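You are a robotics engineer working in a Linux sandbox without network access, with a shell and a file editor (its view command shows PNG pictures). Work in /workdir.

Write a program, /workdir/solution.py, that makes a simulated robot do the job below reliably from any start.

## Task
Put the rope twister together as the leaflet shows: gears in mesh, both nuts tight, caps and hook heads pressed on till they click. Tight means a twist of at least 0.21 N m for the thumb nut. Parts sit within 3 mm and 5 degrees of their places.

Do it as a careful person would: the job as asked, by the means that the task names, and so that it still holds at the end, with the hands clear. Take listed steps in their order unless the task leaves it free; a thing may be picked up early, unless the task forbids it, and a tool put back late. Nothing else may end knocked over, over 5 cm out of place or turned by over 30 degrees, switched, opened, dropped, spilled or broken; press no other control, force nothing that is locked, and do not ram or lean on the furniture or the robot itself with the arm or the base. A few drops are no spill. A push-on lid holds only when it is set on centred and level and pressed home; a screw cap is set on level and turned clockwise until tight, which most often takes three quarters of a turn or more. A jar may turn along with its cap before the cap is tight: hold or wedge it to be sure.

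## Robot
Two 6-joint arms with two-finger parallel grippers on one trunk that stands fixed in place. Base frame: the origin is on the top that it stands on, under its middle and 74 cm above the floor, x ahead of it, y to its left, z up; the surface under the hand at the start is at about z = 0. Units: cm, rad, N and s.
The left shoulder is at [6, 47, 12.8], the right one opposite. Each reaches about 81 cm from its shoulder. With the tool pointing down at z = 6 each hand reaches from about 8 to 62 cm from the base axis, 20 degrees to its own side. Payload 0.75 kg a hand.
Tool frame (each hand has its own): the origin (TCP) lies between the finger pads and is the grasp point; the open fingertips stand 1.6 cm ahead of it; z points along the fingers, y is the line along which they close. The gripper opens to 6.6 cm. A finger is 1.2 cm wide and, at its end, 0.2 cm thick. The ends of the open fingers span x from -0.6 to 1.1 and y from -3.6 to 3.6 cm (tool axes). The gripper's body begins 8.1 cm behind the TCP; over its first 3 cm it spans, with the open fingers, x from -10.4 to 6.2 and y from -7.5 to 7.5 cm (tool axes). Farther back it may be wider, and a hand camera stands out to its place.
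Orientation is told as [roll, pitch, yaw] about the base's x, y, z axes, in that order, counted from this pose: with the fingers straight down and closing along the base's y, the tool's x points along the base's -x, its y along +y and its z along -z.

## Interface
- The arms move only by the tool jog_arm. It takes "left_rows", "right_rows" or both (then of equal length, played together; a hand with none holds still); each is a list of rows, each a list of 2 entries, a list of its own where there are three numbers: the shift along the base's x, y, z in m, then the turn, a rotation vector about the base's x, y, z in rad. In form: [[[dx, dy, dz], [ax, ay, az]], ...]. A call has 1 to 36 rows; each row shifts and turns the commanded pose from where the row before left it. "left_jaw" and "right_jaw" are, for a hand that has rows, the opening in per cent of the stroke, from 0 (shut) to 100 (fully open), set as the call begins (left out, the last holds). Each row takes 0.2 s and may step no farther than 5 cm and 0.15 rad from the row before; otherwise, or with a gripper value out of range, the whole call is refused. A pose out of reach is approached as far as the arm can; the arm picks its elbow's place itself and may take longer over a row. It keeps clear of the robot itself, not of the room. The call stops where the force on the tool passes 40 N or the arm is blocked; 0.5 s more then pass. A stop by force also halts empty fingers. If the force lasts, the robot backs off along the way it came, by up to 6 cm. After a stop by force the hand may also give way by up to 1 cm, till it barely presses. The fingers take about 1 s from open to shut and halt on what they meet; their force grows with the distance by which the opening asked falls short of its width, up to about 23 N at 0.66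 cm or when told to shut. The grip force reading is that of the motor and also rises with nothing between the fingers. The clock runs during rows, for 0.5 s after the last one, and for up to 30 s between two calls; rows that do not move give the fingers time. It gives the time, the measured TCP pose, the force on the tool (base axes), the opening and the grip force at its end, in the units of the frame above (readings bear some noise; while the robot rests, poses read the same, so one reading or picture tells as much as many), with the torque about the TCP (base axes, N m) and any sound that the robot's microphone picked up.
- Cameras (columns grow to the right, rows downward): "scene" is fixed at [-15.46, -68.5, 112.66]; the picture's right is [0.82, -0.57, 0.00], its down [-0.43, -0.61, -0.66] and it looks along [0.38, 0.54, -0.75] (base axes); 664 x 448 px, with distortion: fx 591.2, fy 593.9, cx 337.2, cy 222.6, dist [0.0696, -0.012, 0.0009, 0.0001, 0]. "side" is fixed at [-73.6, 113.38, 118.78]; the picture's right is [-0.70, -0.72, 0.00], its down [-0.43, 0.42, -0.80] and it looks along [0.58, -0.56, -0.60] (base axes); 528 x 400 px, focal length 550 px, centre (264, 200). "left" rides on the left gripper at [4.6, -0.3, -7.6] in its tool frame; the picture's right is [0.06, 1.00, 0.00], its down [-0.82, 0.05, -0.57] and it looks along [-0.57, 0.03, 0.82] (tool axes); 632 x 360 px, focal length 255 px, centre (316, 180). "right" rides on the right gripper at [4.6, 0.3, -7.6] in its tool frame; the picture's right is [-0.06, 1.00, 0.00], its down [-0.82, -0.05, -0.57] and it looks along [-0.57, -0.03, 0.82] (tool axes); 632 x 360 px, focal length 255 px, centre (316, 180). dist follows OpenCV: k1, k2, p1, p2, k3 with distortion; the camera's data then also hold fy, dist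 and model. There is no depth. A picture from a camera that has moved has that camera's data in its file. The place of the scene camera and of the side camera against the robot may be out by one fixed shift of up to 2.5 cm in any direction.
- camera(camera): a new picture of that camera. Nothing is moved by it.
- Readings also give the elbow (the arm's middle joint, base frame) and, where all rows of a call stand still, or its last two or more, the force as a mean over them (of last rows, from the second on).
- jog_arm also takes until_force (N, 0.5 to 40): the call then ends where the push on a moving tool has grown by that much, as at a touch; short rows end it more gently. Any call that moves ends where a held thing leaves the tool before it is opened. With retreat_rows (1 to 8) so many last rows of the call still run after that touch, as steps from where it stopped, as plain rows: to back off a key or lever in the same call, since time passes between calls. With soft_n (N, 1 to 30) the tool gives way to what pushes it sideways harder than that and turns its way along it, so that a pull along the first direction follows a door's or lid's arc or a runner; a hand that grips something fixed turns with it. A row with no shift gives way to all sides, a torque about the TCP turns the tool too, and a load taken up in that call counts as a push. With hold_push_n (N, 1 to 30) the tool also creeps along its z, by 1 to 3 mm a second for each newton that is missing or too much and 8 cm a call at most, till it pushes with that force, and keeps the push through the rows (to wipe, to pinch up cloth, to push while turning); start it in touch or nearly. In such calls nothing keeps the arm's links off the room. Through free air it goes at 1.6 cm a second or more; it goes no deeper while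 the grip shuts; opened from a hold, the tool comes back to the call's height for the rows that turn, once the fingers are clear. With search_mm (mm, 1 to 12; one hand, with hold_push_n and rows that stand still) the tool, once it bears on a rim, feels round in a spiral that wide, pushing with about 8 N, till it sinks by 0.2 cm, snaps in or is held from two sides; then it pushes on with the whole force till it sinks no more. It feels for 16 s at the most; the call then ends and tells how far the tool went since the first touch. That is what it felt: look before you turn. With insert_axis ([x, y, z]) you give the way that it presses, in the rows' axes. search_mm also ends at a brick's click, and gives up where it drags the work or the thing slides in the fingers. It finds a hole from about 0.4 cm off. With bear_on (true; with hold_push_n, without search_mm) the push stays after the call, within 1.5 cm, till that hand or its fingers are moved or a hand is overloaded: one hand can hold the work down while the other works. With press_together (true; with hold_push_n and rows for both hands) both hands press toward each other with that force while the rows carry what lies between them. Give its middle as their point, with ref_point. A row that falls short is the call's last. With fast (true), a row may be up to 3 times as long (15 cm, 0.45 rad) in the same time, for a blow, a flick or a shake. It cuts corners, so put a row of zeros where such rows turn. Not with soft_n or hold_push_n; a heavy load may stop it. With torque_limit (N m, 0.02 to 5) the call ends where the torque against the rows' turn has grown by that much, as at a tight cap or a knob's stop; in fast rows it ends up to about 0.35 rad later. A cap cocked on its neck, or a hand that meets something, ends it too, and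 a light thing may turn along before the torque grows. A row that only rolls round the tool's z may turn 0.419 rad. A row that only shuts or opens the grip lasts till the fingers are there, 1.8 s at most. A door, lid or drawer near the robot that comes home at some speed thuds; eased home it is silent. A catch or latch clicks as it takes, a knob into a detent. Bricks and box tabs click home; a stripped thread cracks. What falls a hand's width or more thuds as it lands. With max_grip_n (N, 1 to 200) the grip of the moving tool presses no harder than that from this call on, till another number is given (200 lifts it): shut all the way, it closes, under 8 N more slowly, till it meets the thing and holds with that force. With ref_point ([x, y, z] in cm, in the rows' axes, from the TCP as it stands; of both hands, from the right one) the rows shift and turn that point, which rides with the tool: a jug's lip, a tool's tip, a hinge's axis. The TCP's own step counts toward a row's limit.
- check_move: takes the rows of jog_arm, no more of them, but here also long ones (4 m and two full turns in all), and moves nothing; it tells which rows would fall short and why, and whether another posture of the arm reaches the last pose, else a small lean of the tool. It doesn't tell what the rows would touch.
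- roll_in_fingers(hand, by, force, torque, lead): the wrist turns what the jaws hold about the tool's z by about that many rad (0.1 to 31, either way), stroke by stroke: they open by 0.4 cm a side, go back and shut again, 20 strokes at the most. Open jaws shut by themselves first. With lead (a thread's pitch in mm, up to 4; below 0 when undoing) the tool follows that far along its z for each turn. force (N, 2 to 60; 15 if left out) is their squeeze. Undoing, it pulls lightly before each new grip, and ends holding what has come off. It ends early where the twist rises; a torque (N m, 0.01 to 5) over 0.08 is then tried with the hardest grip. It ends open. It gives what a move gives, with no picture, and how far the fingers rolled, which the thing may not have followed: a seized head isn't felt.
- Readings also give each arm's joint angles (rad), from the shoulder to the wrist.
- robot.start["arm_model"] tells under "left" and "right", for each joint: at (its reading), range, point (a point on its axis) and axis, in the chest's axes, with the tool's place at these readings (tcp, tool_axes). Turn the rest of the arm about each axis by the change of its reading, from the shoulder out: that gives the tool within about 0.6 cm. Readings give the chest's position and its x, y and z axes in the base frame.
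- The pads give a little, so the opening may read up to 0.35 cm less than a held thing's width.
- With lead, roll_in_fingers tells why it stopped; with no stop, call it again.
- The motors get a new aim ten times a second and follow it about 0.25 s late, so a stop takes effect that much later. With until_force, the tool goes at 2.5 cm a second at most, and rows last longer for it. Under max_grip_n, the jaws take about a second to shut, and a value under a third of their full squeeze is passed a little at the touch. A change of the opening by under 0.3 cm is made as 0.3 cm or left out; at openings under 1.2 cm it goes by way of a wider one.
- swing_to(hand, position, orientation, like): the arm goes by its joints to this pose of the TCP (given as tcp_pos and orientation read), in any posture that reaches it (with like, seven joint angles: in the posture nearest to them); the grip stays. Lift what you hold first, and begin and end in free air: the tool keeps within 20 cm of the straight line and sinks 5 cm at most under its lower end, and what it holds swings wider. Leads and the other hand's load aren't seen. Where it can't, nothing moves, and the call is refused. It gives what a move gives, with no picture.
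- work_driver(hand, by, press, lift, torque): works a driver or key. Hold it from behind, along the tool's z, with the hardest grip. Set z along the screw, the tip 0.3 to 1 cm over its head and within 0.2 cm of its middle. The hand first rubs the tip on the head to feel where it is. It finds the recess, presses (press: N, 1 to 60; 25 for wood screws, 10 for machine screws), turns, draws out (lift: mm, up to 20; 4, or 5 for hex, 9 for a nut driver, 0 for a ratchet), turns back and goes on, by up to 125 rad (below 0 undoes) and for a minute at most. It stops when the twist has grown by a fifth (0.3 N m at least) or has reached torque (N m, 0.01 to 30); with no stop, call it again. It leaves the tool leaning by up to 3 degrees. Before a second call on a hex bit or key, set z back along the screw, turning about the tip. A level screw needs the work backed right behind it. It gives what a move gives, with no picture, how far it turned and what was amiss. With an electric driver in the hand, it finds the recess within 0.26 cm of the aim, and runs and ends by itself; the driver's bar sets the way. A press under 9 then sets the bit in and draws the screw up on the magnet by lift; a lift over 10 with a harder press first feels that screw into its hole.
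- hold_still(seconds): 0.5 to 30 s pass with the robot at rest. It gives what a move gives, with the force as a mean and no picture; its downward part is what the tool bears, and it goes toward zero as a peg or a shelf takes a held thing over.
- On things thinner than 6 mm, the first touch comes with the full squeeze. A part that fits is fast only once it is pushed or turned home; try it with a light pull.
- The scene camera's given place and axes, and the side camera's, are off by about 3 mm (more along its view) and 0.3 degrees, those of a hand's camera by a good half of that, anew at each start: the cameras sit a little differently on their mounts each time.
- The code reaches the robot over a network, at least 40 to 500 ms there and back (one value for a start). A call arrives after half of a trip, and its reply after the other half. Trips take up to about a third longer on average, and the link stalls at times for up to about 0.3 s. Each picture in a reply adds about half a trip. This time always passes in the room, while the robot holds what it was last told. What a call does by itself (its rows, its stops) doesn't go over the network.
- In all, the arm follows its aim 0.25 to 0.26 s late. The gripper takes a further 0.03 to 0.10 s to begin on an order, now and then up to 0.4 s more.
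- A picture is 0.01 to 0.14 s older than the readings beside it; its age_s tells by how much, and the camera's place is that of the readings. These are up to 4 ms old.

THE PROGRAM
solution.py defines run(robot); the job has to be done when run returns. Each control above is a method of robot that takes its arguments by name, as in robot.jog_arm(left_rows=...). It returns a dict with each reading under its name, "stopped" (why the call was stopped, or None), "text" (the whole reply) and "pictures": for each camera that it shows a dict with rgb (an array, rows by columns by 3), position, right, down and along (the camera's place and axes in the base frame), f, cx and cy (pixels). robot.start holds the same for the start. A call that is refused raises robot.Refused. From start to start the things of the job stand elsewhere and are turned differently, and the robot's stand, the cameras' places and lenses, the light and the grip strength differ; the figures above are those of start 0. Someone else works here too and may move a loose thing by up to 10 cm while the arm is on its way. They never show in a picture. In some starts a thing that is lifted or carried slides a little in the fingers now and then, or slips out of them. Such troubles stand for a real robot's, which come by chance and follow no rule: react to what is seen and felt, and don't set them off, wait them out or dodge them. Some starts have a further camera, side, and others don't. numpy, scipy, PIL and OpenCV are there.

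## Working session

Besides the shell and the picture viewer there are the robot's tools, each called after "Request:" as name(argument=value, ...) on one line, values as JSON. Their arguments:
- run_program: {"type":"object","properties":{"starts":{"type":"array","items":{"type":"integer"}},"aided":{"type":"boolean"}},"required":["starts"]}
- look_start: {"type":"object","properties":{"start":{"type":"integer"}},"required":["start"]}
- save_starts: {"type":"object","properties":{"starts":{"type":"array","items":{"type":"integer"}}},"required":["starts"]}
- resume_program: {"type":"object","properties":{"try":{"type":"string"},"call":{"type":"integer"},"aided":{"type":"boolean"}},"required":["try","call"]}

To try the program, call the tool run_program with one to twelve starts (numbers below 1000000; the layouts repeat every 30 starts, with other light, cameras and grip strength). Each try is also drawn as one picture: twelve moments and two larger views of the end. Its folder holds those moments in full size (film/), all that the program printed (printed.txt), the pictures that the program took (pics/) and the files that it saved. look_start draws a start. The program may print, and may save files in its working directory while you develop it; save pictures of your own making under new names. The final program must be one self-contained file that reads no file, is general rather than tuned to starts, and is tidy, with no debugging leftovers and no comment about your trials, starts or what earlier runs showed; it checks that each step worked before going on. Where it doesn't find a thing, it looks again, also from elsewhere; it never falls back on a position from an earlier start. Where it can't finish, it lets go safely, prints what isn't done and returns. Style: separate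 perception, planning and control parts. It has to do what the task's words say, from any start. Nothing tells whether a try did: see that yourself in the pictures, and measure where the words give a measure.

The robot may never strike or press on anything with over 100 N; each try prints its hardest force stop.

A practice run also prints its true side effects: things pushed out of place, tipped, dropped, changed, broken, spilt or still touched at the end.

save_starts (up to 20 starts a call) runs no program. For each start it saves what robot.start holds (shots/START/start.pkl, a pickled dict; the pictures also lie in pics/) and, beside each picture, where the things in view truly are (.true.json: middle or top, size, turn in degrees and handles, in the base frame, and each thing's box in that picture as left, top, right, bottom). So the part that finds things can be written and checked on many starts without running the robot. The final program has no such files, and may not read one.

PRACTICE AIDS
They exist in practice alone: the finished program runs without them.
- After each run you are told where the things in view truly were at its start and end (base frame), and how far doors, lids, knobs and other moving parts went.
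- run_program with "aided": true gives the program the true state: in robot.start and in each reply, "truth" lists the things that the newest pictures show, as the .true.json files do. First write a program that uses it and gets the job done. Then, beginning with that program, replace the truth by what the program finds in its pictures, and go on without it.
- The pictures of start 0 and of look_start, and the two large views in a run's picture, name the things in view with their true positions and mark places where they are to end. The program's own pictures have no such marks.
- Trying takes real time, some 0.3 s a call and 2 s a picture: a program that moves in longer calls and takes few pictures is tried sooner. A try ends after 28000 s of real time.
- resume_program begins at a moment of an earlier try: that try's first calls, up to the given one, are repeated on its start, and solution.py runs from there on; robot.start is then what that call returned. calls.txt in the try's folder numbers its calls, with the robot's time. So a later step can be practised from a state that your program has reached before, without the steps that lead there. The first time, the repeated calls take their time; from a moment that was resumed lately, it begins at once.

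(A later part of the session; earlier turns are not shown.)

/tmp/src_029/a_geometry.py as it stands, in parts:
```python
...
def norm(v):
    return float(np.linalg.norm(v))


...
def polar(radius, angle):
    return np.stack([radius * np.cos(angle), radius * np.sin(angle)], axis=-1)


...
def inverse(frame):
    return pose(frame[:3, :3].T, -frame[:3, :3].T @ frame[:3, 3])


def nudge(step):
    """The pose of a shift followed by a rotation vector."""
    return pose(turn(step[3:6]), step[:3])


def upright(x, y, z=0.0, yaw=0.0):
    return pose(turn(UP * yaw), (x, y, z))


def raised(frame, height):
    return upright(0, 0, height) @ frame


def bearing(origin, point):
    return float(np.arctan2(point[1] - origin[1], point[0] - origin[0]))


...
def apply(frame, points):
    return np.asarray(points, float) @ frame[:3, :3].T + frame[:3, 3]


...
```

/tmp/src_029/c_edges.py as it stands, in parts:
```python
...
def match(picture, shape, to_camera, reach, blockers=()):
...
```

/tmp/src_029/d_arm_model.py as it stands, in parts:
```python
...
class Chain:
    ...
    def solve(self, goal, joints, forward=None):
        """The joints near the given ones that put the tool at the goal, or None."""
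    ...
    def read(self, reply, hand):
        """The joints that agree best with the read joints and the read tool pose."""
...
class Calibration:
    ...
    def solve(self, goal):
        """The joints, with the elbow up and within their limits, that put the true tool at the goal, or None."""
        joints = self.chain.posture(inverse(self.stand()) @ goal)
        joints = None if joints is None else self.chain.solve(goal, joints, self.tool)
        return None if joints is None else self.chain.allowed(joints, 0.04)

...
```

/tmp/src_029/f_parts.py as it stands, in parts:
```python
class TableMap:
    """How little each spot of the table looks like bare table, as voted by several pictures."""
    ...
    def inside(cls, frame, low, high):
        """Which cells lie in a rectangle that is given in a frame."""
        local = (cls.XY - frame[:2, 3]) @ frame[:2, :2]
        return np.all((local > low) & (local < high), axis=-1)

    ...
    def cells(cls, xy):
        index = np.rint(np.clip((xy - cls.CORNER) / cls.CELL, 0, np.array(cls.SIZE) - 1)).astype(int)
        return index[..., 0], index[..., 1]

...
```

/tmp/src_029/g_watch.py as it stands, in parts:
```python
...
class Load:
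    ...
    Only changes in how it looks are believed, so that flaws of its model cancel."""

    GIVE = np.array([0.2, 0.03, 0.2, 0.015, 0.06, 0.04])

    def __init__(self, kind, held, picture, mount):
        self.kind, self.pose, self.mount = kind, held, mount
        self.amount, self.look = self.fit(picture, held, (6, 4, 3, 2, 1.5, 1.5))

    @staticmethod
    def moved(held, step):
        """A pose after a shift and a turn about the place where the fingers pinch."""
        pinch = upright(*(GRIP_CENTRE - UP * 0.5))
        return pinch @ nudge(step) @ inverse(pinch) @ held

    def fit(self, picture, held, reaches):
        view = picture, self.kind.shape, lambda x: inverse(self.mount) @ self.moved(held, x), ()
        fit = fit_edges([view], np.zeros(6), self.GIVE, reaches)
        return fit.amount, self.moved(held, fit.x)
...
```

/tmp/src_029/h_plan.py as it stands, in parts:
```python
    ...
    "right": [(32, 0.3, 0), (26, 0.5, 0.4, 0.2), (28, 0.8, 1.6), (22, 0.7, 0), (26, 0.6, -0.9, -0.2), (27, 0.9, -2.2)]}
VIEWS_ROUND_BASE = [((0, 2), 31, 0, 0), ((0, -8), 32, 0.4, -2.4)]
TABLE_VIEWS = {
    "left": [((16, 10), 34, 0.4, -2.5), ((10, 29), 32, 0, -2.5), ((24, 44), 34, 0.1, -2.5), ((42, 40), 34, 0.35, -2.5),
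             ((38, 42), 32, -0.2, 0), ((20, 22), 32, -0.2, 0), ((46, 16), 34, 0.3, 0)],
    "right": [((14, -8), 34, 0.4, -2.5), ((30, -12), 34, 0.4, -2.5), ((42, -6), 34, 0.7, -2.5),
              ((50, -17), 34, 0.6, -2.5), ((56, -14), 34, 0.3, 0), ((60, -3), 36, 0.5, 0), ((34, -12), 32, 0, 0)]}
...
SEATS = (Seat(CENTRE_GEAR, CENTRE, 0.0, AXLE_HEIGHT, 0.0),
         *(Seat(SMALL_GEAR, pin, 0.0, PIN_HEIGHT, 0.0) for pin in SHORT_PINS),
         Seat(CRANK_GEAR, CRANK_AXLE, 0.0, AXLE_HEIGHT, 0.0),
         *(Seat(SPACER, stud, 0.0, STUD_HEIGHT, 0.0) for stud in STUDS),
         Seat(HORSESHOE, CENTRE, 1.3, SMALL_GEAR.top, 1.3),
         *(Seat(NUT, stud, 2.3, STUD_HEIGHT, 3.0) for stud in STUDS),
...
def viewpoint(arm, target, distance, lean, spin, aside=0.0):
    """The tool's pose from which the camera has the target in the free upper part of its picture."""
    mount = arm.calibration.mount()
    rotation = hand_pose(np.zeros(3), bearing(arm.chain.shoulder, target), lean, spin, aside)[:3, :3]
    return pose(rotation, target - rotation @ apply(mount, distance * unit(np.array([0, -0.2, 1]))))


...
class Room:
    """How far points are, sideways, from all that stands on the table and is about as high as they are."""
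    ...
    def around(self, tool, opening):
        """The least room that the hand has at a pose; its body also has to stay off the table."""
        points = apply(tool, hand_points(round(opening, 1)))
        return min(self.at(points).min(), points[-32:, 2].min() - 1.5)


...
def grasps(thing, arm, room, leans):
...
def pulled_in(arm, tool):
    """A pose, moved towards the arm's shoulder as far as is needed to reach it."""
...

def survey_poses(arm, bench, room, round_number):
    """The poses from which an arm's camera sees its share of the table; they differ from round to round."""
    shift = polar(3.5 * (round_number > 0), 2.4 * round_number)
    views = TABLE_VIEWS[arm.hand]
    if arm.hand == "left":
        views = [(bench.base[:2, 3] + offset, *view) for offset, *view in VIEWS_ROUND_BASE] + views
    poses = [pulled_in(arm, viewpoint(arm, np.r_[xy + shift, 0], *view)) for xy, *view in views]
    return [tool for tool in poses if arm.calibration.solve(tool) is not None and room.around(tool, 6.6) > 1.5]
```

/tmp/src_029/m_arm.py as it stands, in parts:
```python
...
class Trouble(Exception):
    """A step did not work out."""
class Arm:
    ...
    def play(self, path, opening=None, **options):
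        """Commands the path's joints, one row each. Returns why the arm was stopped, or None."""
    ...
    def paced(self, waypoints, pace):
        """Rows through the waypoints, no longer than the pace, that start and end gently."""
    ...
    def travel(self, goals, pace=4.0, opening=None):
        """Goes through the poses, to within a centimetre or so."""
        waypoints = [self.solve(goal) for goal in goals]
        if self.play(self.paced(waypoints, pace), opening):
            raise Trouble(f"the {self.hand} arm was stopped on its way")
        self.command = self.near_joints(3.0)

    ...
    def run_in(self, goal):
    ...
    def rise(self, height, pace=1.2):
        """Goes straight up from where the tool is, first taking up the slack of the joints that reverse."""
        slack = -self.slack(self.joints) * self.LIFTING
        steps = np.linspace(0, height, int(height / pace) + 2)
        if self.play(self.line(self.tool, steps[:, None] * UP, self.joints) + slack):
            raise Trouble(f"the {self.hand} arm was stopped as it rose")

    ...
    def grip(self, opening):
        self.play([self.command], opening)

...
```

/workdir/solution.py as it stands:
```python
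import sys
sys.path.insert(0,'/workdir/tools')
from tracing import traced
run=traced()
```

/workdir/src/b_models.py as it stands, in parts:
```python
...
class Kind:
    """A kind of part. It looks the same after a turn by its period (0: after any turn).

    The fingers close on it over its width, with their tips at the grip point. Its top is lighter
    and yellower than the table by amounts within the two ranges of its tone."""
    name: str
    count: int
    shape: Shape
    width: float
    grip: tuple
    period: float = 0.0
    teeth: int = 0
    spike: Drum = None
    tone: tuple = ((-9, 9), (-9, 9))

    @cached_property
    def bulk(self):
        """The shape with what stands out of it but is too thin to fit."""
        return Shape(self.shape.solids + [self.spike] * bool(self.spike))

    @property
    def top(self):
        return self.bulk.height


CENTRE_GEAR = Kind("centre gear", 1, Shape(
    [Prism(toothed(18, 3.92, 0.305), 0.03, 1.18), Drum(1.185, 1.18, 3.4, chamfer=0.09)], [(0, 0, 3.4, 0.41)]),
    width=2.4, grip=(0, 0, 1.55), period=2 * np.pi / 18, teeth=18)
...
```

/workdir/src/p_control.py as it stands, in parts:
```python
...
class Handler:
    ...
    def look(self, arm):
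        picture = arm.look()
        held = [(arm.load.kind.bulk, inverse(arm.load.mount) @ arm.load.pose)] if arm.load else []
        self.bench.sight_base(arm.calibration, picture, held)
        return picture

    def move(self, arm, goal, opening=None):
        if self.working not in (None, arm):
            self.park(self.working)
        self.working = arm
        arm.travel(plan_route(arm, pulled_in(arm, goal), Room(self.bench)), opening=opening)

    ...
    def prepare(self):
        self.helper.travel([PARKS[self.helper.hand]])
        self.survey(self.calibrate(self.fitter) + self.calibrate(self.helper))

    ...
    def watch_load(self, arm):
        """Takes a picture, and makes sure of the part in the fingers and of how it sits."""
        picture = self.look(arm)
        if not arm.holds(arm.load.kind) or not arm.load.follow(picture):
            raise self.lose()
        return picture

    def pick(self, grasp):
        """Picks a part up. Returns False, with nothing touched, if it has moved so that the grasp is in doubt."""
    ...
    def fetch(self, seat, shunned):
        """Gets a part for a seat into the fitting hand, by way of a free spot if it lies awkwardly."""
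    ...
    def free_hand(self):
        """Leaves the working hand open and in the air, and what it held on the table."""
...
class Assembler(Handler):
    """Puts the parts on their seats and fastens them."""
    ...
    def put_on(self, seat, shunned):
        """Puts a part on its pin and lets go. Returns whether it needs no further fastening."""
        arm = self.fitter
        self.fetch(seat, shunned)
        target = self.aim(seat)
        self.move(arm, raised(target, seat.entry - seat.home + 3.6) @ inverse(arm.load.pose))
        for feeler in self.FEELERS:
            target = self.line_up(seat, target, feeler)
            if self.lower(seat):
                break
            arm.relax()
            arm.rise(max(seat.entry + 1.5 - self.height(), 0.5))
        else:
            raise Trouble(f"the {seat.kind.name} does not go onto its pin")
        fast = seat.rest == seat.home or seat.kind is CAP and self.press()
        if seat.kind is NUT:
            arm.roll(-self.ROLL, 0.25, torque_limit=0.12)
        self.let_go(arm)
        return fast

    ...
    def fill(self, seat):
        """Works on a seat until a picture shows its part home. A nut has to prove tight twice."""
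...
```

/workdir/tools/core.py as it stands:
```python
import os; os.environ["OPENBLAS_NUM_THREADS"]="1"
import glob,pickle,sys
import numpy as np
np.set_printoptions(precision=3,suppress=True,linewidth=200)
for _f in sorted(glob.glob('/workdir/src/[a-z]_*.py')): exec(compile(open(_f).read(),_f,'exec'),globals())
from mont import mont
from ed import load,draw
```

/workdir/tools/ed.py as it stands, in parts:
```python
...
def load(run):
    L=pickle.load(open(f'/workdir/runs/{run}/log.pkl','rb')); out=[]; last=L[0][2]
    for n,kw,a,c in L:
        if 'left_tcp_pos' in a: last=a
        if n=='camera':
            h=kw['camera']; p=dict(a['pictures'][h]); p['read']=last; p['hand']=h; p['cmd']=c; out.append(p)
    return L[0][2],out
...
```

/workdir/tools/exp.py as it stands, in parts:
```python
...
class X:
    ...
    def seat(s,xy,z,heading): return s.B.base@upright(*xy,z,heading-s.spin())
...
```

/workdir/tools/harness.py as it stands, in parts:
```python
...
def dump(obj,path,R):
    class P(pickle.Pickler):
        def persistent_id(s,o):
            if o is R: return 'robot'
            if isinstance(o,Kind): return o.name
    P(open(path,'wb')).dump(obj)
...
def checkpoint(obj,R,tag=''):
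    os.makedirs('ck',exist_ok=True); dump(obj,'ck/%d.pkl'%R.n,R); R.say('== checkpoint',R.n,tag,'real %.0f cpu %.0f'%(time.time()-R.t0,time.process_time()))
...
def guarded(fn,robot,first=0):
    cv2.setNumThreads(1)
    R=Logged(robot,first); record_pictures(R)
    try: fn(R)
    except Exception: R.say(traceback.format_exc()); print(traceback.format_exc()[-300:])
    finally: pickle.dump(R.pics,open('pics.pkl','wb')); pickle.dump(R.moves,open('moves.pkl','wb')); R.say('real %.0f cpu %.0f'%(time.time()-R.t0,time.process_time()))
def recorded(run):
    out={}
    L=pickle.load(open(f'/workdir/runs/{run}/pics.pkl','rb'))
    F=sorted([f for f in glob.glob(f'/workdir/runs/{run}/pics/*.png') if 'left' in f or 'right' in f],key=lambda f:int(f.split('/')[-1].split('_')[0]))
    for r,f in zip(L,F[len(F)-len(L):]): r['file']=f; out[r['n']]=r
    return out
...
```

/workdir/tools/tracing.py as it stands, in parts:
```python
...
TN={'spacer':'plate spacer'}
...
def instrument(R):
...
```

View /tmp/v.png

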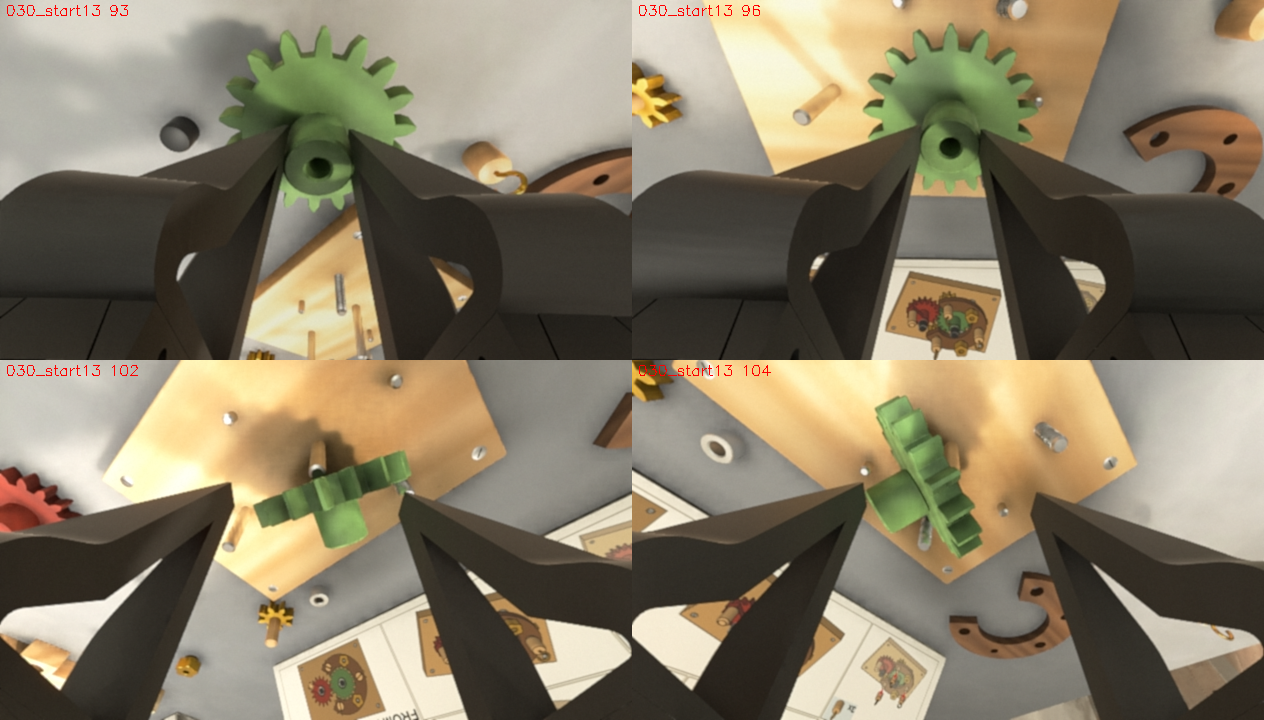

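```bash
cd /workdir && python3 - <<'E'
import glob,re
for d in sorted(glob.glob('runs/02[2469]_*')+glob.glob('runs/030_*')):
    kind=None
    for i,l in enumerate(open(d+'/log.txt')):
        if l.startswith('PICK'): kind=' '.join(l.split()[1:3]); k=0; low=False
        if l.startswith('LOWER'): low=True
        m=re.match(r'  follow (\w+) ([\d.]+) \((\S+) (\S+) (\S+)\|(\S+) (\S+) (\S+)\)',l)
        if m:
            k+=1
            v=[float(x) for x in m.groups()[2:]]
            if m[1]=='False' or max(map(abs,v[:3]))>1.8 or max(map(abs,v[3:]))>90: print(d[5:],kind,'#',k,'afterlower' if low else '',l.strip()[:130])
E
grep -h 'INSPECT hook' runs/030_*/log.txt | awk '{print $5, $9, $10,$11,$12,$13}' | awk '{gsub(/[\],]/,"",$5); print $1,$5}' | sort -k2,2n -k1,1n | awk '{a[$2]=a[$2]" "$1} END{for(k in a) print k":"a[k]}' | sort -n
```

```text
022_start2 thumb nut # 1  follow True 0.86 (1.3 0.1 2.1|-6 143 -45) [39.18 18.45 6.41] yaw -162 tilt 7.2 TRUE [39.0, 17.6, 7.5] yaw -91.0 tilt 2
022_start2 hook head # 1  follow True 0.89 (-0.4 -0.0 2.4|7 -5 -4) [34.72 20.93 7.01] yaw 120 tilt 0.9 TRUE [34.5, 20.1, 9.1] yaw -43.0 tilt 1
022_start3 centre gear # 1  follow True 0.85 (-4.5 0.0 -0.0|-5 -221 4) [29.89 19.61 7.25] yaw 30 tilt 12.5 TRUE [29.2, 19.6, 8.9] yaw -90.0 tilt 13
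022_start3 small gear # 1  follow True 0.81 (-0.7 0.1 2.4|4 31 -1) [30.39 25.31 5.73] yaw 28 tilt 1.0 TRUE [29.6, 25.0, 7.9] yaw 117.0 tilt 3
022_start3 spacer left # 3  follow True 0.77 (-10.8 0.0 5.3|3 -590 20) [26.60 22.07 5.06] yaw 47 tilt 34.0 TRUE [25.0, 22.3, 6.2] yaw 74.0 tilt 1
026_start10 small gear # 3  follow True 1.04 (0.2 0.1 1.9|-2 -1 54) [34.10 17.49 3.22] yaw 70 tilt 0.1 TRUE [33.8, 17.2, 5.2] yaw 159.0 tilt 1
026_start11 spacer left # 1  follow True 0.98 (-0.7 0.1 2.0|0 5 1) [19.84 25.65 4.15] yaw 33 tilt 0.6 TRUE [20.3, 25.1, 4.8] yaw 102.0 tilt 1
026_start12 spacer left # 1  follow True 0.84 (0.2 0.0 0.3|3 91 -0) [29.56 17.11 6.28] yaw -15 tilt 6.1 TRUE [29.9, 17.3, 6.8] yaw -76.0 tilt 1
026_start12 spacer left # 2  follow True 0.81 (-0.9 0.1 2.5|-2 11 0) [29.81 17.20 5.38] yaw -15 tilt 0.8 TRUE [30.0, 17.4, 6.1] yaw -76.0 tilt 5
026_start3 centre gear # 1  follow True 0.87 (-6.3 0.2 -0.5|-11 -315 -1) [30.14 19.55 7.15] yaw 44 tilt 17.2 TRUE [29.3, 19.7, 8.7] yaw -76.0 tilt 17
026_start8 axle cap # 2  follow True 0.70 (1.6 -0.1 -4.4|1 -18 1) [34.74 15.78 7.15] yaw 30 tilt 1.1 TRUE [34.5, 14.7, 7.5] yaw 148.0 tilt 0
026_start8 axle cap # 3  follow True 0.74 (-1.2 0.0 3.6|0 18 1) [34.86 15.84 6.28] yaw 30 tilt 1.3 TRUE [34.5, 14.8, 7.0] yaw 148.0 tilt 2
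026_start9 horseshoe plate # 1  follow True 0.70 (-0.4 -0.8 6.1|38 -266 -48) [33.64 13.53 6.15] yaw 91 tilt 16.4 TRUE [34.8, 15.7, 6.7] yaw -85.0 tilt 16
026_start9 horseshoe plate # 2  follow True 0.92 (1.6 0.0 -0.6|12 97 -53) [33.53 13.48 6.25] yaw 91 tilt 5.1 TRUE [34.4, 15.6, 6.8] yaw -87.0 tilt 5
026_start9 hook head # 1  follow True 0.80 (2.7 -0.3 -4.5|14 -260 15) [38.97 10.75 8.19] yaw -166 tilt 15.1 TRUE [38.8, 12.1, 6.2] yaw 128.0 tilt 0
026_start9 hook head # 2  follow True 0.57 (3.0 -1.6 15.6|12 38 17) [38.65 10.96 5.45] yaw -166 tilt 3.1 TRUE [38.4, 11.9, 6.3] yaw 125.0 tilt 14
026_start9 hook head # 3  follow True 0.51 (0.7 -0.3 5.8|-10 93 5) [37.36 11.10 4.07] yaw -165 tilt 3.9 TRUE [38.9, 12.4, 7.5] yaw 103.0 tilt 78
026_start9 hook head # 4  follow True 1.10 (16.2 4.0 16.6|-36 377 -32) [39.86 10.77 4.64] yaw -162 tilt 21.7 TRUE [39.8, 12.1, 9.5] yaw 105.0 tilt 81
026_start9 hook head # 3 afterlower follow True 0.97 (-1.6 0.0 -1.9|4 -156 0) [37.80 10.63 7.47] yaw -45 tilt 8.9 TRUE [39.2, 12.2, 9.6] yaw -33.0 tilt 9
026_start9 hook head # 4 afterlower follow True 0.96 (1.2 -0.1 -3.0|-0 -10 4) [37.98 10.87 6.77] yaw -45 tilt 0.5 TRUE [39.0, 12.2, 8.5] yaw -33.0 tilt 0
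026_start9 hook head # 7 afterlower follow True 1.05 (-1.7 -0.3 0.9|7 -108 21) [37.73 10.71 6.10] yaw -46 tilt 6.4 TRUE [39.0, 12.1, 8.1] yaw -33.0 tilt 6
026_start9 hook head # 9 afterlower follow True 0.76 (-0.5 0.3 2.3|-10 -6 -28) [38.17 10.74 7.03] yaw -44 tilt 1.3 TRUE [39.4, 12.3, 9.5] yaw -31.0 tilt 11
026_start9 hook head # 13 afterlower follow True 0.89 (0.8 -0.1 -2.4|1 -89 7) [38.25 10.78 6.59] yaw -45 tilt 5.1 TRUE [39.5, 12.2, 8.7] yaw -35.0 tilt 9
026_start9 hook head # 14 afterlower follow True 0.61 (1.0 -0.2 -2.4|-2 2 -5) [37.99 10.69 6.61] yaw -45 tilt 0.2 TRUE [39.0, 12.0, 8.5] yaw -35.0 tilt 4
026_start9 hook head # 15 afterlower follow True 1.10 (-1.7 0.0 14.7|-1 189 7) [38.05 11.04 5.86] yaw -46 tilt 10.8 TRUE [39.0, 12.3, 9.2] yaw -33.0 tilt 15
026_start9 hook head # 16 afterlower follow True 0.97 (2.6 0.2 -2.0|-8 79 -12) [38.04 10.99 6.54] yaw -45 tilt 4.6 TRUE [39.4, 12.4, 9.6] yaw -34.0 tilt 26
026_start9 hook head # 18 afterlower follow True 0.82 (0.2 -0.6 -4.8|16 -69 31) [37.60 10.73 6.74] yaw -46 tilt 4.2 TRUE [39.3, 12.3, 9.3] yaw -36.0 tilt 29
026_start9 hook head # 19 afterlower follow True 0.80 (2.2 0.3 -3.4|1 29 -6) [38.04 10.75 6.62] yaw -45 tilt 1.6 TRUE [39.4, 12.2, 8.9] yaw -34.0 tilt 25
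026_start9 hook head # 21 afterlower follow True 0.80 (1.8 -0.1 -0.3|-6 122 -5) [37.99 10.96 7.39] yaw -45 tilt 7.0 TRUE [38.7, 12.1, 9.9] yaw -28.0 tilt 5
026_start9 hook head # 23 afterlower follow True 0.73 (2.7 0.0 -1.4|-1 89 -2) [38.08 10.82 6.57] yaw -45 tilt 5.1 TRUE [38.9, 12.0, 9.0] yaw -29.0 tilt 11
026_start9 hook head # 25 afterlower follow True 0.75 (2.7 -0.1 -2.3|4 74 -3) [38.08 10.89 6.53] yaw -45 tilt 4.4 TRUE [38.8, 12.0, 8.6] yaw -29.0 tilt 16
026_start9 hook head # 26 afterlower follow True 0.80 (2.7 0.1 -2.4|5 66 6) [38.10 11.06 6.43] yaw -45 tilt 3.5 TRUE [38.7, 12.2, 8.3] yaw -30.0 tilt 20
026_start9 hook head # 28 afterlower follow True 0.63 (-0.2 -0.5 7.1|14 121 13) [37.90 10.67 5.84] yaw -46 tilt 7.0 TRUE [38.2, 11.5, 8.8] yaw -29.0 tilt 4
029_start10 small gear # 1  follow True 1.01 (-0.2 0.1 1.9|-3 3 45) [10.07 17.55 3.97] yaw 20 tilt 0.1 TRUE [9.9, 17.5, 6.0] yaw 109.0 tilt 0
029_start10 thumb nut # 2  follow True 0.90 (-0.2 0.3 0.5|-16 9 102) [34.38 22.62 5.93] yaw -66 tilt 1.5 TRUE [34.2, 22.2, 6.9] yaw 150.0 tilt 4
029_start14 horseshoe plate # 1  follow True 0.41 (-0.5 8.9 20.6|-107 -215 27) [42.25 46.75 2.09] yaw 100 tilt 13.6 TRUE [42.8, 46.4, 0.5] yaw -79.0 tilt 0
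030_start13 centre gear # 2  follow True 1.08 (-0.3 0.4 15.4|-14 -10 -55) [35.30 14.92 5.38] yaw 63 tilt 2.1 TRUE [34.5, 14.7, 7.0] yaw 63.0 tilt 2
030_start15 small gear # 2  follow True 0.34 (-0.4 3.7 -1.9|-51 -88 48) [29.90 11.96 4.91] yaw 93 tilt 6.1 TRUE [29.8, 12.1, 6.6] yaw -143.0 tilt 1
030_start15 small gear # 3  follow True 0.38 (0.3 -3.3 2.8|28 105 197) [29.67 11.57 3.31] yaw 85 tilt 6.2 TRUE [30.0, 11.9, 5.3] yaw -140.0 tilt 6
030_start18 spacer left # 2  follow True 0.83 (-0.7 -0.0 2.3|7 90 -3) [30.59 16.66 5.89] yaw 0 tilt 5.3 TRUE [30.0, 17.4, 6.6] yaw -89.0 tilt 0
030_start20 small gear # 2  follow True 1.00 (-0.3 -0.1 0.7|-1 4 -142) [20.27 -0.72 4.65] yaw 36 tilt 0.6 TRUE [20.9, -0.8, 6.7] yaw 81.0 tilt 1
030_start20 axle cap # 3  follow True 1.01 (1.6 -0.2 -4.6|4 -22 2) [33.69 14.93 7.19] yaw 150 tilt 1.1 TRUE [34.5, 14.9, 7.5] yaw -18.0 tilt 1
030_start20 axle cap # 4  follow True 1.03 (0.7 -0.1 -2.0|2 -12 -1) [33.81 14.74 6.98] yaw 150 tilt 1.0 TRUE [34.7, 14.6, 7.1] yaw -18.0 tilt 0
030_start20 hook head # 1  follow True 1.57 (2.0 -0.1 -1.5|-2 68 4) [42.85 14.56 4.41] yaw -1 tilt 4.5 TRUE [43.7, 14.5, 6.2] yaw 21.0 tilt 0
030_start21 spacer left # 2  follow True 0.91 (0.3 -0.0 0.3|3 92 -1) [30.77 18.51 5.83] yaw -45 tilt 5.9 TRUE [30.1, 17.6, 6.5] yaw -125.0 tilt 1
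030_start21 hook head # 1  follow True 2.22 (-0.5 0.4 2.2|-4 71 -1) [44.41 21.15 4.12] yaw 0 tilt 4.5 TRUE [43.7, 19.9, 6.3] yaw -4.0 tilt 1
030_start23 axle cap # 3  follow True 1.15 (1.7 -0.1 -2.2|1 40 0) [33.98 14.42 7.00] yaw 75 tilt 2.6 TRUE [34.3, 14.8, 7.6] yaw 169.0 tilt 2
030_start23 axle cap # 5  follow True 1.06 (1.9 0.0 -2.4|-2 44 0) [34.04 14.36 6.79] yaw 75 tilt 2.5 TRUE [34.4, 14.7, 7.4] yaw 169.0 tilt 2
030_start24 thumb nut # 1  follow True 0.97 (1.4 -0.5 -2.0|7 17 2) [6.28 5.10 4.22] yaw 80 tilt 0.8 TRUE [7.7, 5.2, 4.9] yaw 154.0 tilt 1
030_start27 small gear # 2  follow True 1.19 (1.2 -0.1 2.2|-14 -8 -53) [24.32 -0.87 4.95] yaw 57 tilt 1.1 TRUE [23.7, -1.6, 6.9] yaw 11.0 tilt 1
030_start27 horseshoe plate # 4  follow True 1.16 (-3.1 0.1 0.9|-1 -6 -78) [35.18 15.61 6.27] yaw 96 tilt 0.5 TRUE [34.8, 15.7, 6.7] yaw -85.0 tilt 0
6.6: -0.12 -0.07 -0.06 -0.02 -0.01 -0.00 0.00 0.00 0.01 0.01 0.01 0.05 0.07 0.08 0.08 0.09 0.13 0.13 0.13 0.14
6.7: 0.07 0.10 0.11 0.14 0.23 0.24 0.24 0.24
6.8: 0.10 0.15 0.16 0.16 0.17
7.1: 0.55 0.56 0.58 0.99
7.2: 0.47 0.49 0.49 0.53 0.54 0.56 0.57 0.58 0.58 0.58 0.59 0.60 0.61 0.61 0.61 0.62 0.65 0.68 0.68 0.72 0.74 0.76 0.79 0.81 0.83 0.85
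7.3: 0.55 0.66 0.73
```

```bash
cd /workdir && python3 - <<'E'
p='src/p_control.py'; s=open(p).read()
s=s.replace("""        self.move(arm, raised(target, seat.entry - seat.home + 3.6) @ inverse(arm.load.pose))
""","""        self.move(arm, raised(target, seat.entry - seat.home + 3.6) @ inverse(arm.load.pose))
        self.watch_load(arm)
""")
open(p,'w').write(s)
E
printf "import sys\nsys.path.insert(0,'/workdir/tools')\nfrom tracing import traced\nrun=traced(resume=('030_start13',82),upto=3)\n" > solution.py; python3 - <<'E'
import pickle
for run,ns in (('030_start13',range(90,98)),('029_start14',range(337,342)),('030_start15',range(297,300))):
    for n,name,kw,a in pickle.load(open(f'/workdir/runs/{run}/moves.pkl','rb')):
        if n in ns: print(run,n,a['t'],a['left_opening'],a['left_grasp_force'],a['left_tcp_pos'])
E
```

```text
030_start13 90 160.7 2.28 26.9 [19.73, 27.97, 3.16]
030_start13 92 163.0 2.28 26.7 [19.67, 27.85, 7.29]
030_start13 94 166.5 2.28 27.3 [34.41, 15.26, 12.91]
030_start13 95 169.3 2.28 27.1 [34.72, 15.16, 10.05]
030_start13 97 173.5 0.0 21.1 [34.77, 15.3, 11.67]
029_start14 337 680.9 2.86 23.8 [42.15, 50.4, 1.73]
029_start14 339 683.9 3.07 0.0 [42.35, 50.29, 5.79]
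029_start14 341 686.5 0.0 17.6 [42.46, 50.37, 6.29]
030_start15 297 471.1 2.85 33.1 [39.74, 44.81, 1.77]
030_start15 299 473.5 0.0 26.0 [39.92, 44.73, 6.08]
```

Request:
resume_program(try="030_start13", call=82, aided=true)

```text
start 13: the program ran to its end; ended at 1100 s after 416 calls; force stops 0; side effects: none; picture: runs/031_start13/film.png
truly, at the start (base frame, cm): centre gear middle [19.5, 27.6, 1.7], turned 6.0 degrees; crank gear middle [24.0, -6.0, 3.2], turned -6.0 degrees; horseshoe plate middle [41.7, 33.8, 0.5], turned -88.0 degrees; small gear middle [36.7, -17.2, 2.0], turned 44.0 degrees; small gear middle [44.9, -0.2, 2.0], turned 18.0 degrees; small gear middle [35.8, -4.9, 2.0], turned -139.0 degrees; plate spacer middle [45.5, 5.3, 0.7], turned 98.0 degrees; plate spacer middle [21.1, 15.6, 0.7], turned 167.0 degrees; hook head middle [26.6, 43.0, 2.1], turned -57.0 degrees; hook head middle [9.3, 32.4, 2.1], turned -151.0 degrees; hook head middle [30.0, 31.2, 2.1], turned 92.0 degrees; thumb nut middle [20.4, -14.5, 0.9], turned 1.0 degrees; axle cap middle [15.8, 1.6, 0.8], turned 82.0 degrees; thumb nut middle [44.4, -15.8, 0.9], turned 38.0 degrees; axle cap middle [14.3, 20.8, 0.8], turned 5.0 degrees; guide bridge middle [31.5, -30.8, 1.1], turned -90.0 degrees
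truly, at the end (base frame, cm): centre gear middle [17.8, 14.9, 2.5], turned 54.0 degrees; crank gear middle [24.0, -6.0, 3.2], turned -6.0 degrees; horseshoe plate middle [41.7, 33.8, 0.5], turned -88.0 degrees; small gear middle [36.7, -17.2, 2.0], turned 44.0 degrees; small gear middle [44.9, -0.2, 2.0], turned 18.0 degrees; small gear middle [35.8, -4.9, 2.0], turned -139.0 degrees; plate spacer middle [45.5, 5.3, 0.7], turned 98.0 degrees; plate spacer middle [21.1, 16.1, 0.7], turned 168.0 degrees; hook head middle [26.6, 43.0, 2.1], turned -57.0 degrees; hook head middle [9.3, 32.4, 2.1], turned -151.0 degrees; hook head middle [30.0, 31.2, 2.1], turned 92.0 degrees; thumb nut middle [20.4, -14.5, 0.9], turned 1.0 degrees; axle cap middle [15.8, 1.6, 0.8], turned 82.0 degrees; thumb nut middle [44.4, -15.8, 0.9], turned 38.0 degrees; axle cap middle [14.3, 20.8, 0.8], turned 5.0 degrees; guide bridge middle [31.5, -30.8, 1.1], turned -90.0 degrees
Stopped: the centre gear would not go home (no centre gear is to be seen within reach). Not fitted: centre gear, small gear, small gear.
```

```bash
cd /workdir && grep -v sight runs/031_start13/log.txt | sed -n 9,26p | cut -c1-220; python3 - <<'E'
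import sys; sys.path.insert(0,'/workdir/tools')
from harness import *
r=recorded('031_start13'); print(list(r)[:14])
E
```

```text
# 88 t154 jog_ l 5 [-0.03  0.04 -2.83]  -> [19.78, 27.89, 3.23] F [0.7, -1.3, 3.8] op 4.01  
   descended (-0.7 0.9 0.4|1 -2 -2) 0.44
  down centre gear 0.86
# 90 t156 jog_ l 1 [0. 0. 0.] {'left_jaw': 0.0} -> [19.77, 27.94, 3.17] F [1.2, -2.4, 6.8] op 2.28  
  pinched (0.4 -0.1 -0.3|-1 -1 0)
  load 258 [ 0.14 -0.01  3.2 ] bias (-0.0 -0.0 0.0|0 -1 0)
# 92 t158 jog_ l 5 [ 0.27 -0.49  5.12]  -> [19.76, 27.83, 7.3] F [0.3, 0.4, -6.5] op 2.28  
  follow True 0.99 (-0.3 0.2 0.4|-5 -4 -4) [20.21 27.53 4.17] yaw 6 tilt 0.5 TRUE [19.5, 27.5, 5.9] yaw 6.0 tilt 0
# 94 t162 jog_ l 11 [ 14.87 -12.51   5.2 ]  -> [34.45, 15.26, 12.89] F [-6.2, 6.6, -1.6] op 2.28  
  follow True 1.07 (0.6 0.6 13.8|-21 7 -54) [34.89 15.01 8.40] yaw 63 tilt 1.5 TRUE [34.1, 14.8, 10.1] yaw 62.0 tilt 1
# 96 t166 jog_ l 11 [-0.05  0.16 -1.87]  -> [34.79, 15.12, 11.31] F [1.3, -1.8, 3.3] op 2.28  
   miss (-0.4 -1.2 -9.0|18 -7 5) 0.78
  follow True 1.07 (0.0 -0.1 0.1|0 1 1) [35.23 14.83 6.81] yaw 60 tilt 1.1 TRUE [34.4, 14.7, 8.5] yaw 60.0 tilt 1
# 98 t170 jog_ l 12 [ 0.03  0.13 -0.1 ]  -> [34.83, 15.4, 11.71] F [-2.4, 2.2, -1.0] op 0.0 stopped in row 11 (left hand): the held thing left the tool; the commanded pose is now the measured one stopped in row 11 (left 
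!! TROUBLE the left arm was stopped near its goal
# 99 t171 jog_ l 3 [0. 0. 0.]  -> [34.84, 15.4, 11.72] F [-2.7, 3.3, -0.9] op 0.0  
# 100 t172 jog_ l 1 [0. 0. 0.] {'left_jaw': 12.88} -> [34.84, 15.4, 11.73] F [-2.3, 3.0, -1.3] op 0.82  
# 101 t174 jog_ l 6 [0.   0.01 6.14]  -> [34.94, 15.3, 16.71] F [-0.4, 0.5, -3.9] op 0.82  
[84, 86, 89, 91, 93, 95, 97, 103, 105, 107, 110, 112, 114, 116]
```

```bash
cd /workdir && python3 - <<'E'
p='src/p_control.py'; s=open(p).read()
s=s.replace("""        self.move(arm, raised(target, seat.entry - seat.home + 3.6) @ inverse(arm.load.pose))
        self.watch_load(arm)
""","""        self.move(arm, raised(target, seat.entry - seat.home + 3.6) @ inverse(arm.load.pose))
        self.watch_load(arm)
        if arm.load.overlap < 0.6:
            raise Trouble(f"the {seat.kind.name} has slid in the fingers")
""")
open(p,'w').write(s)
p='src/g_watch.py'; s=open(p).read()
s=s.replace('''    @staticmethod
    def moved(held, step):''','''    @property
    def overlap(self):
        """How far the fingertips reach down the part."""
        return self.kind.shape.height - apply(inverse(self.pose), GRIP_CENTRE)[2]

    @staticmethod
    def moved(held, step):''')
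open(p,'w').write(s)
E
printf "import sys\nsys.path.insert(0,'/workdir/tools')\nfrom tracing import traced\nrun=traced(resume=('030_start13',82),upto=8)\n" > solution.py
```

```text
(no output)
```

Request:
resume_program(try="030_start13", call=82, aided=true)

```text
start 13: the program ran to its end; ended at 829 s after 360 calls; force stops 0; side effects: none; picture: runs/032_start13/film.png
truly, at the start (base frame, cm): centre gear middle [19.5, 27.6, 1.7], turned 6.0 degrees; crank gear middle [24.0, -6.0, 3.2], turned -6.0 degrees; horseshoe plate middle [41.7, 33.8, 0.5], turned -88.0 degrees; small gear middle [36.7, -17.2, 2.0], turned 44.0 degrees; small gear middle [44.9, -0.2, 2.0], turned 18.0 degrees; small gear middle [35.8, -4.9, 2.0], turned -139.0 degrees; plate spacer middle [45.5, 5.3, 0.7], turned 98.0 degrees; plate spacer middle [21.1, 15.6, 0.7], turned 167.0 degrees; hook head middle [26.6, 43.0, 2.1], turned -57.0 degrees; hook head middle [9.3, 32.4, 2.1], turned -151.0 degrees; hook head middle [30.0, 31.2, 2.1], turned 92.0 degrees; thumb nut middle [20.4, -14.5, 0.9], turned 1.0 degrees; axle cap middle [15.8, 1.6, 0.8], turned 82.0 degrees; thumb nut middle [44.4, -15.8, 0.9], turned 38.0 degrees; axle cap middle [14.3, 20.8, 0.8], turned 5.0 degrees; guide bridge middle [31.5, -30.8, 1.1], turned -90.0 degrees
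truly, at the end (base frame, cm): centre gear middle [34.5, 14.7, 3.5], turned 60.0 degrees; crank gear middle [34.6, 7.6, 5.0], turned -68.0 degrees; horseshoe plate middle [34.5, 15.6, 3.6], turned -90.0 degrees; small gear middle [34.5, 19.9, 3.8], turned 90.0 degrees; small gear middle [30.0, 12.1, 3.8], turned 75.0 degrees; small gear middle [39.0, 12.1, 3.8], turned -120.0 degrees; plate spacer middle [30.0, 17.3, 2.5], turned -37.0 degrees; plate spacer middle [38.9, 17.3, 2.5], turned -104.0 degrees; hook head middle [26.6, 43.0, 2.1], turned -57.0 degrees; hook head middle [9.3, 32.4, 2.1], turned -151.0 degrees; hook head middle [30.0, 31.2, 2.1], turned 92.0 degrees; thumb nut middle [20.4, -14.5, 0.9], turned 1.0 degrees; axle cap middle [15.8, 1.6, 0.8], turned 82.0 degrees; thumb nut middle [44.4, -15.8, 0.9], turned 38.0 degrees; axle cap middle [14.3, 20.8, 0.8], turned 5.0 degrees; guide bridge middle [31.5, -30.8, 1.1], turned -90.0 degrees
```

```bash
cd /workdir && grep -v 'sight\|miss\|descended' runs/032_start13/log.txt | sed -n 13,34p | cut -c1-200; grep -c '!!' runs/032_start13/log.txt; grep 'follow' runs/032_start13/log.txt | awk '{print $6}' | tr '\n' ' '
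```

```text
  follow True 0.97 (-0.3 0.2 0.4|-5 -5 -4) [20.24 27.46 4.23] yaw 7 tilt 0.4 TRUE [19.5, 27.4, 5.9] yaw 6.0 tilt 0
# 94 t162 jog_ l 11 [ 14.85 -12.51   5.2 ]  -> [34.54, 15.2, 12.99] F [-5.8, 6.5, -3.0] op 2.28  
  follow True 1.00 (-0.1 -0.0 0.2|-1 -1 -1) [35.02 14.88 9.80] yaw 60 tilt 0.7 TRUE [34.2, 14.7, 11.5] yaw 59.0 tilt 0
# 96 t166 jog_ l 10 [-0.12  0.16 -3.22]  -> [34.75, 15.11, 10.13] F [1.6, -1.9, 3.4] op 2.28  
  follow True 1.02 (0.0 -0.0 -0.0|2 1 1) [35.21 14.83 6.93] yaw 60 tilt 1.3 TRUE [34.4, 14.7, 8.6] yaw 60.0 tilt 1
# 98 t169 jog_ l 12 [ 0.04  0.11 -0.23]  -> [34.86, 15.26, 10.06] F [1.4, -1.3, 2.9] op 2.28  
  follow True 1.01 (-0.0 -0.0 0.0|-0 -0 0) [35.31 14.92 6.86] yaw 60 tilt 0.1 TRUE [34.5, 14.8, 8.4] yaw 60.0 tilt 0
# 100 t173 jog_ l 12 [-0.07 -0.03 -0.15]  -> [34.85, 15.25, 9.89] F [0.8, -0.5, 2.6] op 2.28  
  follow True 1.01 (-0.1 0.0 0.1|-1 1 -1) [35.28 14.90 6.68] yaw 60 tilt 0.4 TRUE [34.4, 14.8, 8.3] yaw 60.0 tilt 1
  lined (0, 0) (0.4 0.3 -0.4|-4 6 6)
# 102 t175 jog_ l 4 [-0.03  0.03 -1.25]  -> [34.86, 15.23, 8.68] F [1.4, -0.8, 2.7] op 2.28  
# 103 t178 jog_ l 9 [-0.06  0.06 -3.11]  -> [34.85, 15.24, 5.51] F [1.9, -2.4, 2.7] op 2.28  
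# 104 t179 jog_ l 3 [-0.01  0.01 -0.74]  -> [34.84, 15.24, 5.02] F [3.7, -4.1, 8.4] op 2.28  
LOWER centre gear True h -0.04 (0.7 -0.2 -0.4|-9 -3 6)
# 105 t181 jog_ l 3 [ 0.05 -0.06  0.36]  -> [34.84, 15.23, 5.01] F [3.2, -2.8, 12.7] op 2.28  
# 106 t182 jog_ l 1 [0. 0. 0.] {'left_jaw': 47.42} -> [34.76, 15.34, 4.84] F [2.6, -2.1, 3.0] op 3.09  
# 107 t184 jog_ l 6 [ 0.19 -0.27  6.92]  -> [34.51, 15.2, 10.02] F [-1.3, 0.1, -5.0] op 3.09  
INSPECT centre gear h -0.05 tilt 0.1 0.84 TRUE [34.5, 14.7, 3.5] yaw 60.0 tilt 0
== checkpoint 108 filled 1 centre gear real 36 cpu 3
PICK small gear right [36.59 -4.80 0.00] yaw 41 tilt 0.0 lean 0.20 cost 1.7 spot [22.00 4.00 0.00] yaw 58 tilt 0.0
# 109 t189 jog_ l 10 [-7.52 24.69 10.8 ]  -> [27.75, 39.22, 22.43] F [5.0, -3.2, 1.9] op 3.09  
# 110 t193 jog_ r 11 [  6.64  31.18 -11.1 ] {'right_jaw': 42.42} -> [35.62, -5.11, 10.44] F [-5.9, -6.7, 0.3] op 2.75  
1
0.4|-5 0.2|-1 -0.0|2 0.0|-0 0.1|-1 0.7|-4 0.4|4 0.1|-3 -0.7|2 0.4|-4 -0.1|-2 0.3|2 0.0|-1 -0.1|-0 0.1|-1 1.1|3 -0.3|1 0.1|3 0.4|1 0.4|-1 -0.1|-1 0.0|-3 1.5|3 -0.4|-6 0.4|-0 -0.2|-6 0.3|1 0.3|-6 0.1|-1 -0.1|-2 -0.0|1 -0.0|-3 0.0|1 -0.0|1 -0.0|-1 -0.0|-1 0.3|-10 -0.5|4 -0.2|2 -0.1|2 0.0|3 0.1|-1 -0.0|-0 -0.4|2 1.1|-0 0.8|-1 -0.1|-1 0.8|-3 -0.9|2 -0.1|0 -0.0|3 -0.0|2 0.0|-3 -0.1|2 -0.1|1 0.0|-2 
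```

```bash
cd /workdir && grep -v 'sight\|miss\|descended' runs/032_start13/log.txt | grep -B9 -A8 '!!' | cut -c1-230; for r in 030 031 032; do sed -n 90,98p runs/${r}_start13/calls.txt | tr '\n' ';'; echo; done
```

```text
# 363 t653 jog_ l 11 [ 0.11  0.14 -0.08]  -> [42.0, 38.27, 3.49] F [1.4, -0.3, 3.4] op 4.59  
# 364 t654 jog_ l 3 [-0.04  0.01 -1.63]  -> [41.92, 38.26, 1.85] F [1.9, -0.2, 2.7] op 4.59  
  down horseshoe plate 0.86
# 366 t656 jog_ l 1 [0. 0. 0.] {'left_jaw': 0.0} -> [41.84, 38.28, 1.75] F [3.0, -0.3, 9.0] op 2.86  
  pinched (-0.4 1.0 -0.0|-0 1 -2)
  load 110 [ 0.31 -5.21  1.81] bias (0.0 0.0 -0.0|-0 1 0)
# 368 t658 jog_ l 5 [ 0.54 -0.18  5.77]  -> [41.84, 38.23, 5.98] F [-1.2, -0.2, -4.9] op 2.86  
  follow True 1.05 (-0.0 -0.1 -0.0|3 -1 -0) [42.42 33.11 4.26] yaw 92 tilt 0.4 TRUE [41.7, 33.8, 4.9] yaw -88.0 tilt 0
# 370 t661 jog_ l 8 [ -7.21 -17.83   4.53]  -> [39.5, 28.74, 11.55] F [-1.4, 0.3, -1.0] op 0.0 stopped in row 5 (left hand): the held thing left the tool; the commanded pose is now the measured one stopped in row 5 (left hand): th
!! TROUBLE the left arm was stopped on its way
# 371 t663 jog_ l 3 [0. 0. 0.]  -> [39.51, 28.74, 11.56] F [-1.6, 0.4, -0.6] op 0.0  
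# 372 t664 jog_ l 1 [0. 0. 0.] {'left_jaw': 12.88} -> [39.5, 28.72, 11.57] F [-2.8, 1.2, -0.6] op 0.82  
# 373 t666 jog_ l 6 [-0.01 -0.02  6.  ]  -> [39.54, 28.64, 16.38] F [0.3, 0.9, -3.6] op 0.82  
# 374 t669 jog_ l 9 [ -4.59 -13.71  -8.86] {'left_jaw': 100.0} -> [34.72, 15.46, 8.59] F [-6.1, 6.8, -1.2] op 6.6  
# 376 t679 jog_ l 13 [0.06 0.38 0.  ] {'left_jaw': 100.0} -> [34.96, 15.48, 8.66] F [0.2, 0.1, 1.2] op 6.6  
# 378 t694 jog_ l 32 [-0.59 -0.16  0.  ] {'left_jaw': 100.0} -> [34.33, 15.43, 9.04] F [-1.0, 1.4, 1.1] op 6.6  
INSPECT horseshoe plate none 0.25 TRUE [41.8, 31.6, 0.5] yaw -84.0 tilt 0
# 380 t709 jog_ l 26 [-6.68 24.35 12.97]  -> [28.15, 39.25, 21.98] F [6.4, -2.2, 3.0] op 6.6  
90 160.7 s jog_arm;91 161.0 s camera;92 163.0 s jog_arm;93 163.3 s camera;94 166.5 s jog_arm;95 169.3 s jog_arm;96 169.6 s camera;97 173.5 s jog_arm;98 174.9 s jog_arm;
90 155.9 s jog_arm;91 156.2 s camera;92 158.3 s jog_arm;93 158.7 s camera;94 162.0 s jog_arm;95 162.2 s camera;96 165.9 s jog_arm;97 166.2 s camera;98 169.8 s jog_arm;
90 156.3 s jog_arm;91 156.5 s camera;92 158.6 s jog_arm;93 158.9 s camera;94 162.3 s jog_arm;95 162.6 s camera;96 165.7 s jog_arm;97 166.0 s camera;98 169.4 s jog_arm;
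```

```bash
cd /workdir
python3 - <<'E'
p='src/h_plan.py'; s=open(p).read()
s=s.replace('''VIEWS_ROUND_BASE = [''','''CLOSE_VIEWS = [(23, 0.0, 0.0), (23, 0.25, 2.3), (23, 0.1, -1.4, -0.2), (23, 0.5, 0.7, 0.3), (23, 0.6, -2.3)]
VIEWS_ROUND_BASE = [''')
old=s[s.index("def survey_poses"):]
new='''def view_poses(arm, views, room):
    poses = [pulled_in(arm, viewpoint(arm, *view)) for view in views]
    return [tool for tool in poses if arm.calibration.solve(tool) is not None and room.around(tool, 6.6) > 1.5]


def close_poses(arm, point, room):
    """Poses from which an arm's camera sees a point from several sides."""
    return view_poses(arm, [(point, *view) for view in CLOSE_VIEWS], room)


def survey_poses(arm, bench, room, round_number):
    """The poses from which an arm's camera sees its share of the table; they differ from round to round."""
    shift = polar(3.5 * (round_number > 0), 2.4 * round_number)
    views = TABLE_VIEWS[arm.hand]
    if arm.hand == "left":
        views = [(bench.base[:2, 3] + offset, *view) for offset, *view in VIEWS_ROUND_BASE] + views
    return view_poses(arm, [(np.r_[xy + shift, 0], *view) for xy, *view in views], room)
'''
s=s.replace(old,new); open(p,'w').write(s)
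E
cat > tools/drops.py <<'E'
from tracing import *
def run(robot):
    start=int(os.getcwd().split('start')[-1]); rng=np.random.default_rng(start)
    k=[0,2,4,5,7,7,8,9,10,12,14,3][start%12]
    def main(R):
        instrument(R); a=Assembler(R); S=R.say; scenes=[]
        def shoot(arm,point,kind,tag):
            ns=[]
            for tool in close_poses(arm,point,Room(a.bench)):
                a.move(arm,tool,6.6); ns.append(a.look(arm).n)
            checkpoint(a,R,tag); scenes.append(dict(kind=kind.name,ns=ns,point=point,truth=R.truth,ck=R.n,tag=tag)); pickle.dump(scenes,open('scenes.pkl','wb'))
        def true(kind,xy):
            R.camera(camera='scene'); c=[t for t in R.truth if t['name']==TN.get(kind.name,kind.name)]
            return min(c,key=lambda t:norm(np.array(t['centre'][:2])-xy)) if c else None
        a.prepare()
        for seat in SEATS[:k]: a.fill(seat)
        seat=SEATS[k]; arm=a.fitter; a.fetch(seat,[]); target=a.aim(seat)
        off=polar(rng.uniform(.3,2.5),rng.uniform(0,7)); goal=upright(*off,seat.entry-seat.home+rng.uniform(1,3))@target@inverse(arm.load.pose)
        a.move(arm,raised(goal,2)); arm.run_in(goal); arm.grip(arm.opening+.5); arm.load=None; arm.rise(7)
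        t=true(seat.kind,target[:2,3]); S('DROP base',seat.kind.name,off,t and (t['centre'],t.get('tilt')))
        shoot(arm,apply(a.bench.base,[2,0,1.5]),seat.kind,'base')
        if t and t['centre'][2]<3.3 and not TableMap.inside(a.bench.base,BASE_OUTLINE[0],BASE_OUTLINE[2])[TableMap.cells(np.array(t['centre'][:2]))]: shoot(arm,np.r_[t['centre'][:2],1.],seat.kind,'table')
        things=list(a.bench.loose); rng.shuffle(things); done=0
        for thing in things:
            room=Room(a.bench,thing); opts=[g for h in (a.fitter,a.helper) for g in grasps(thing,h,room,(0.,))[:1] if g.cost<1]
            if not opts or done>=5: continue
            g=opts[0]; arm=g.arm
            try:
                if not a.pick(g): continue
                arm.rise(rng.uniform(1,4)); d=polar(12,bearing(thing.xy,(24,24) if arm is a.fitter else (24,-24))+rng.normal(0,.5))
                tipped=done>=3
                if tipped: arm.travel([arm.tool@nudge(np.r_[0,0,0,0,rng.choice([-.6,.6]),0])])
                path=arm.paced([arm.solve(pulled_in(arm,upright(*d)@arm.tool))],4.0)
                arm.play(path,arm.opening+.5); arm.load=None; arm.rise(5)
            except Trouble: a.free_hand(); continue
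            done+=1; t=true(thing.kind,thing.xy); S('DROP','tipped' if tipped else 'table',thing.kind.name,thing.xy.round(1),t and (t['centre'],t.get('tilt')))
            if t and (t.get('tilt') or 0)>10: shoot(arm,np.r_[t['centre'][:2],1.],thing.kind,'table')
        a.outdated=True; checkpoint(a,R,'end')
    guarded(main,robot)
E
printf "import sys\nsys.path.insert(0,'/workdir/tools')\nfrom drops import run\n" > solution.py; python3 -c "
import sys; sys.path.insert(0,'tools'); import drops"
```

```text
(no output)
```

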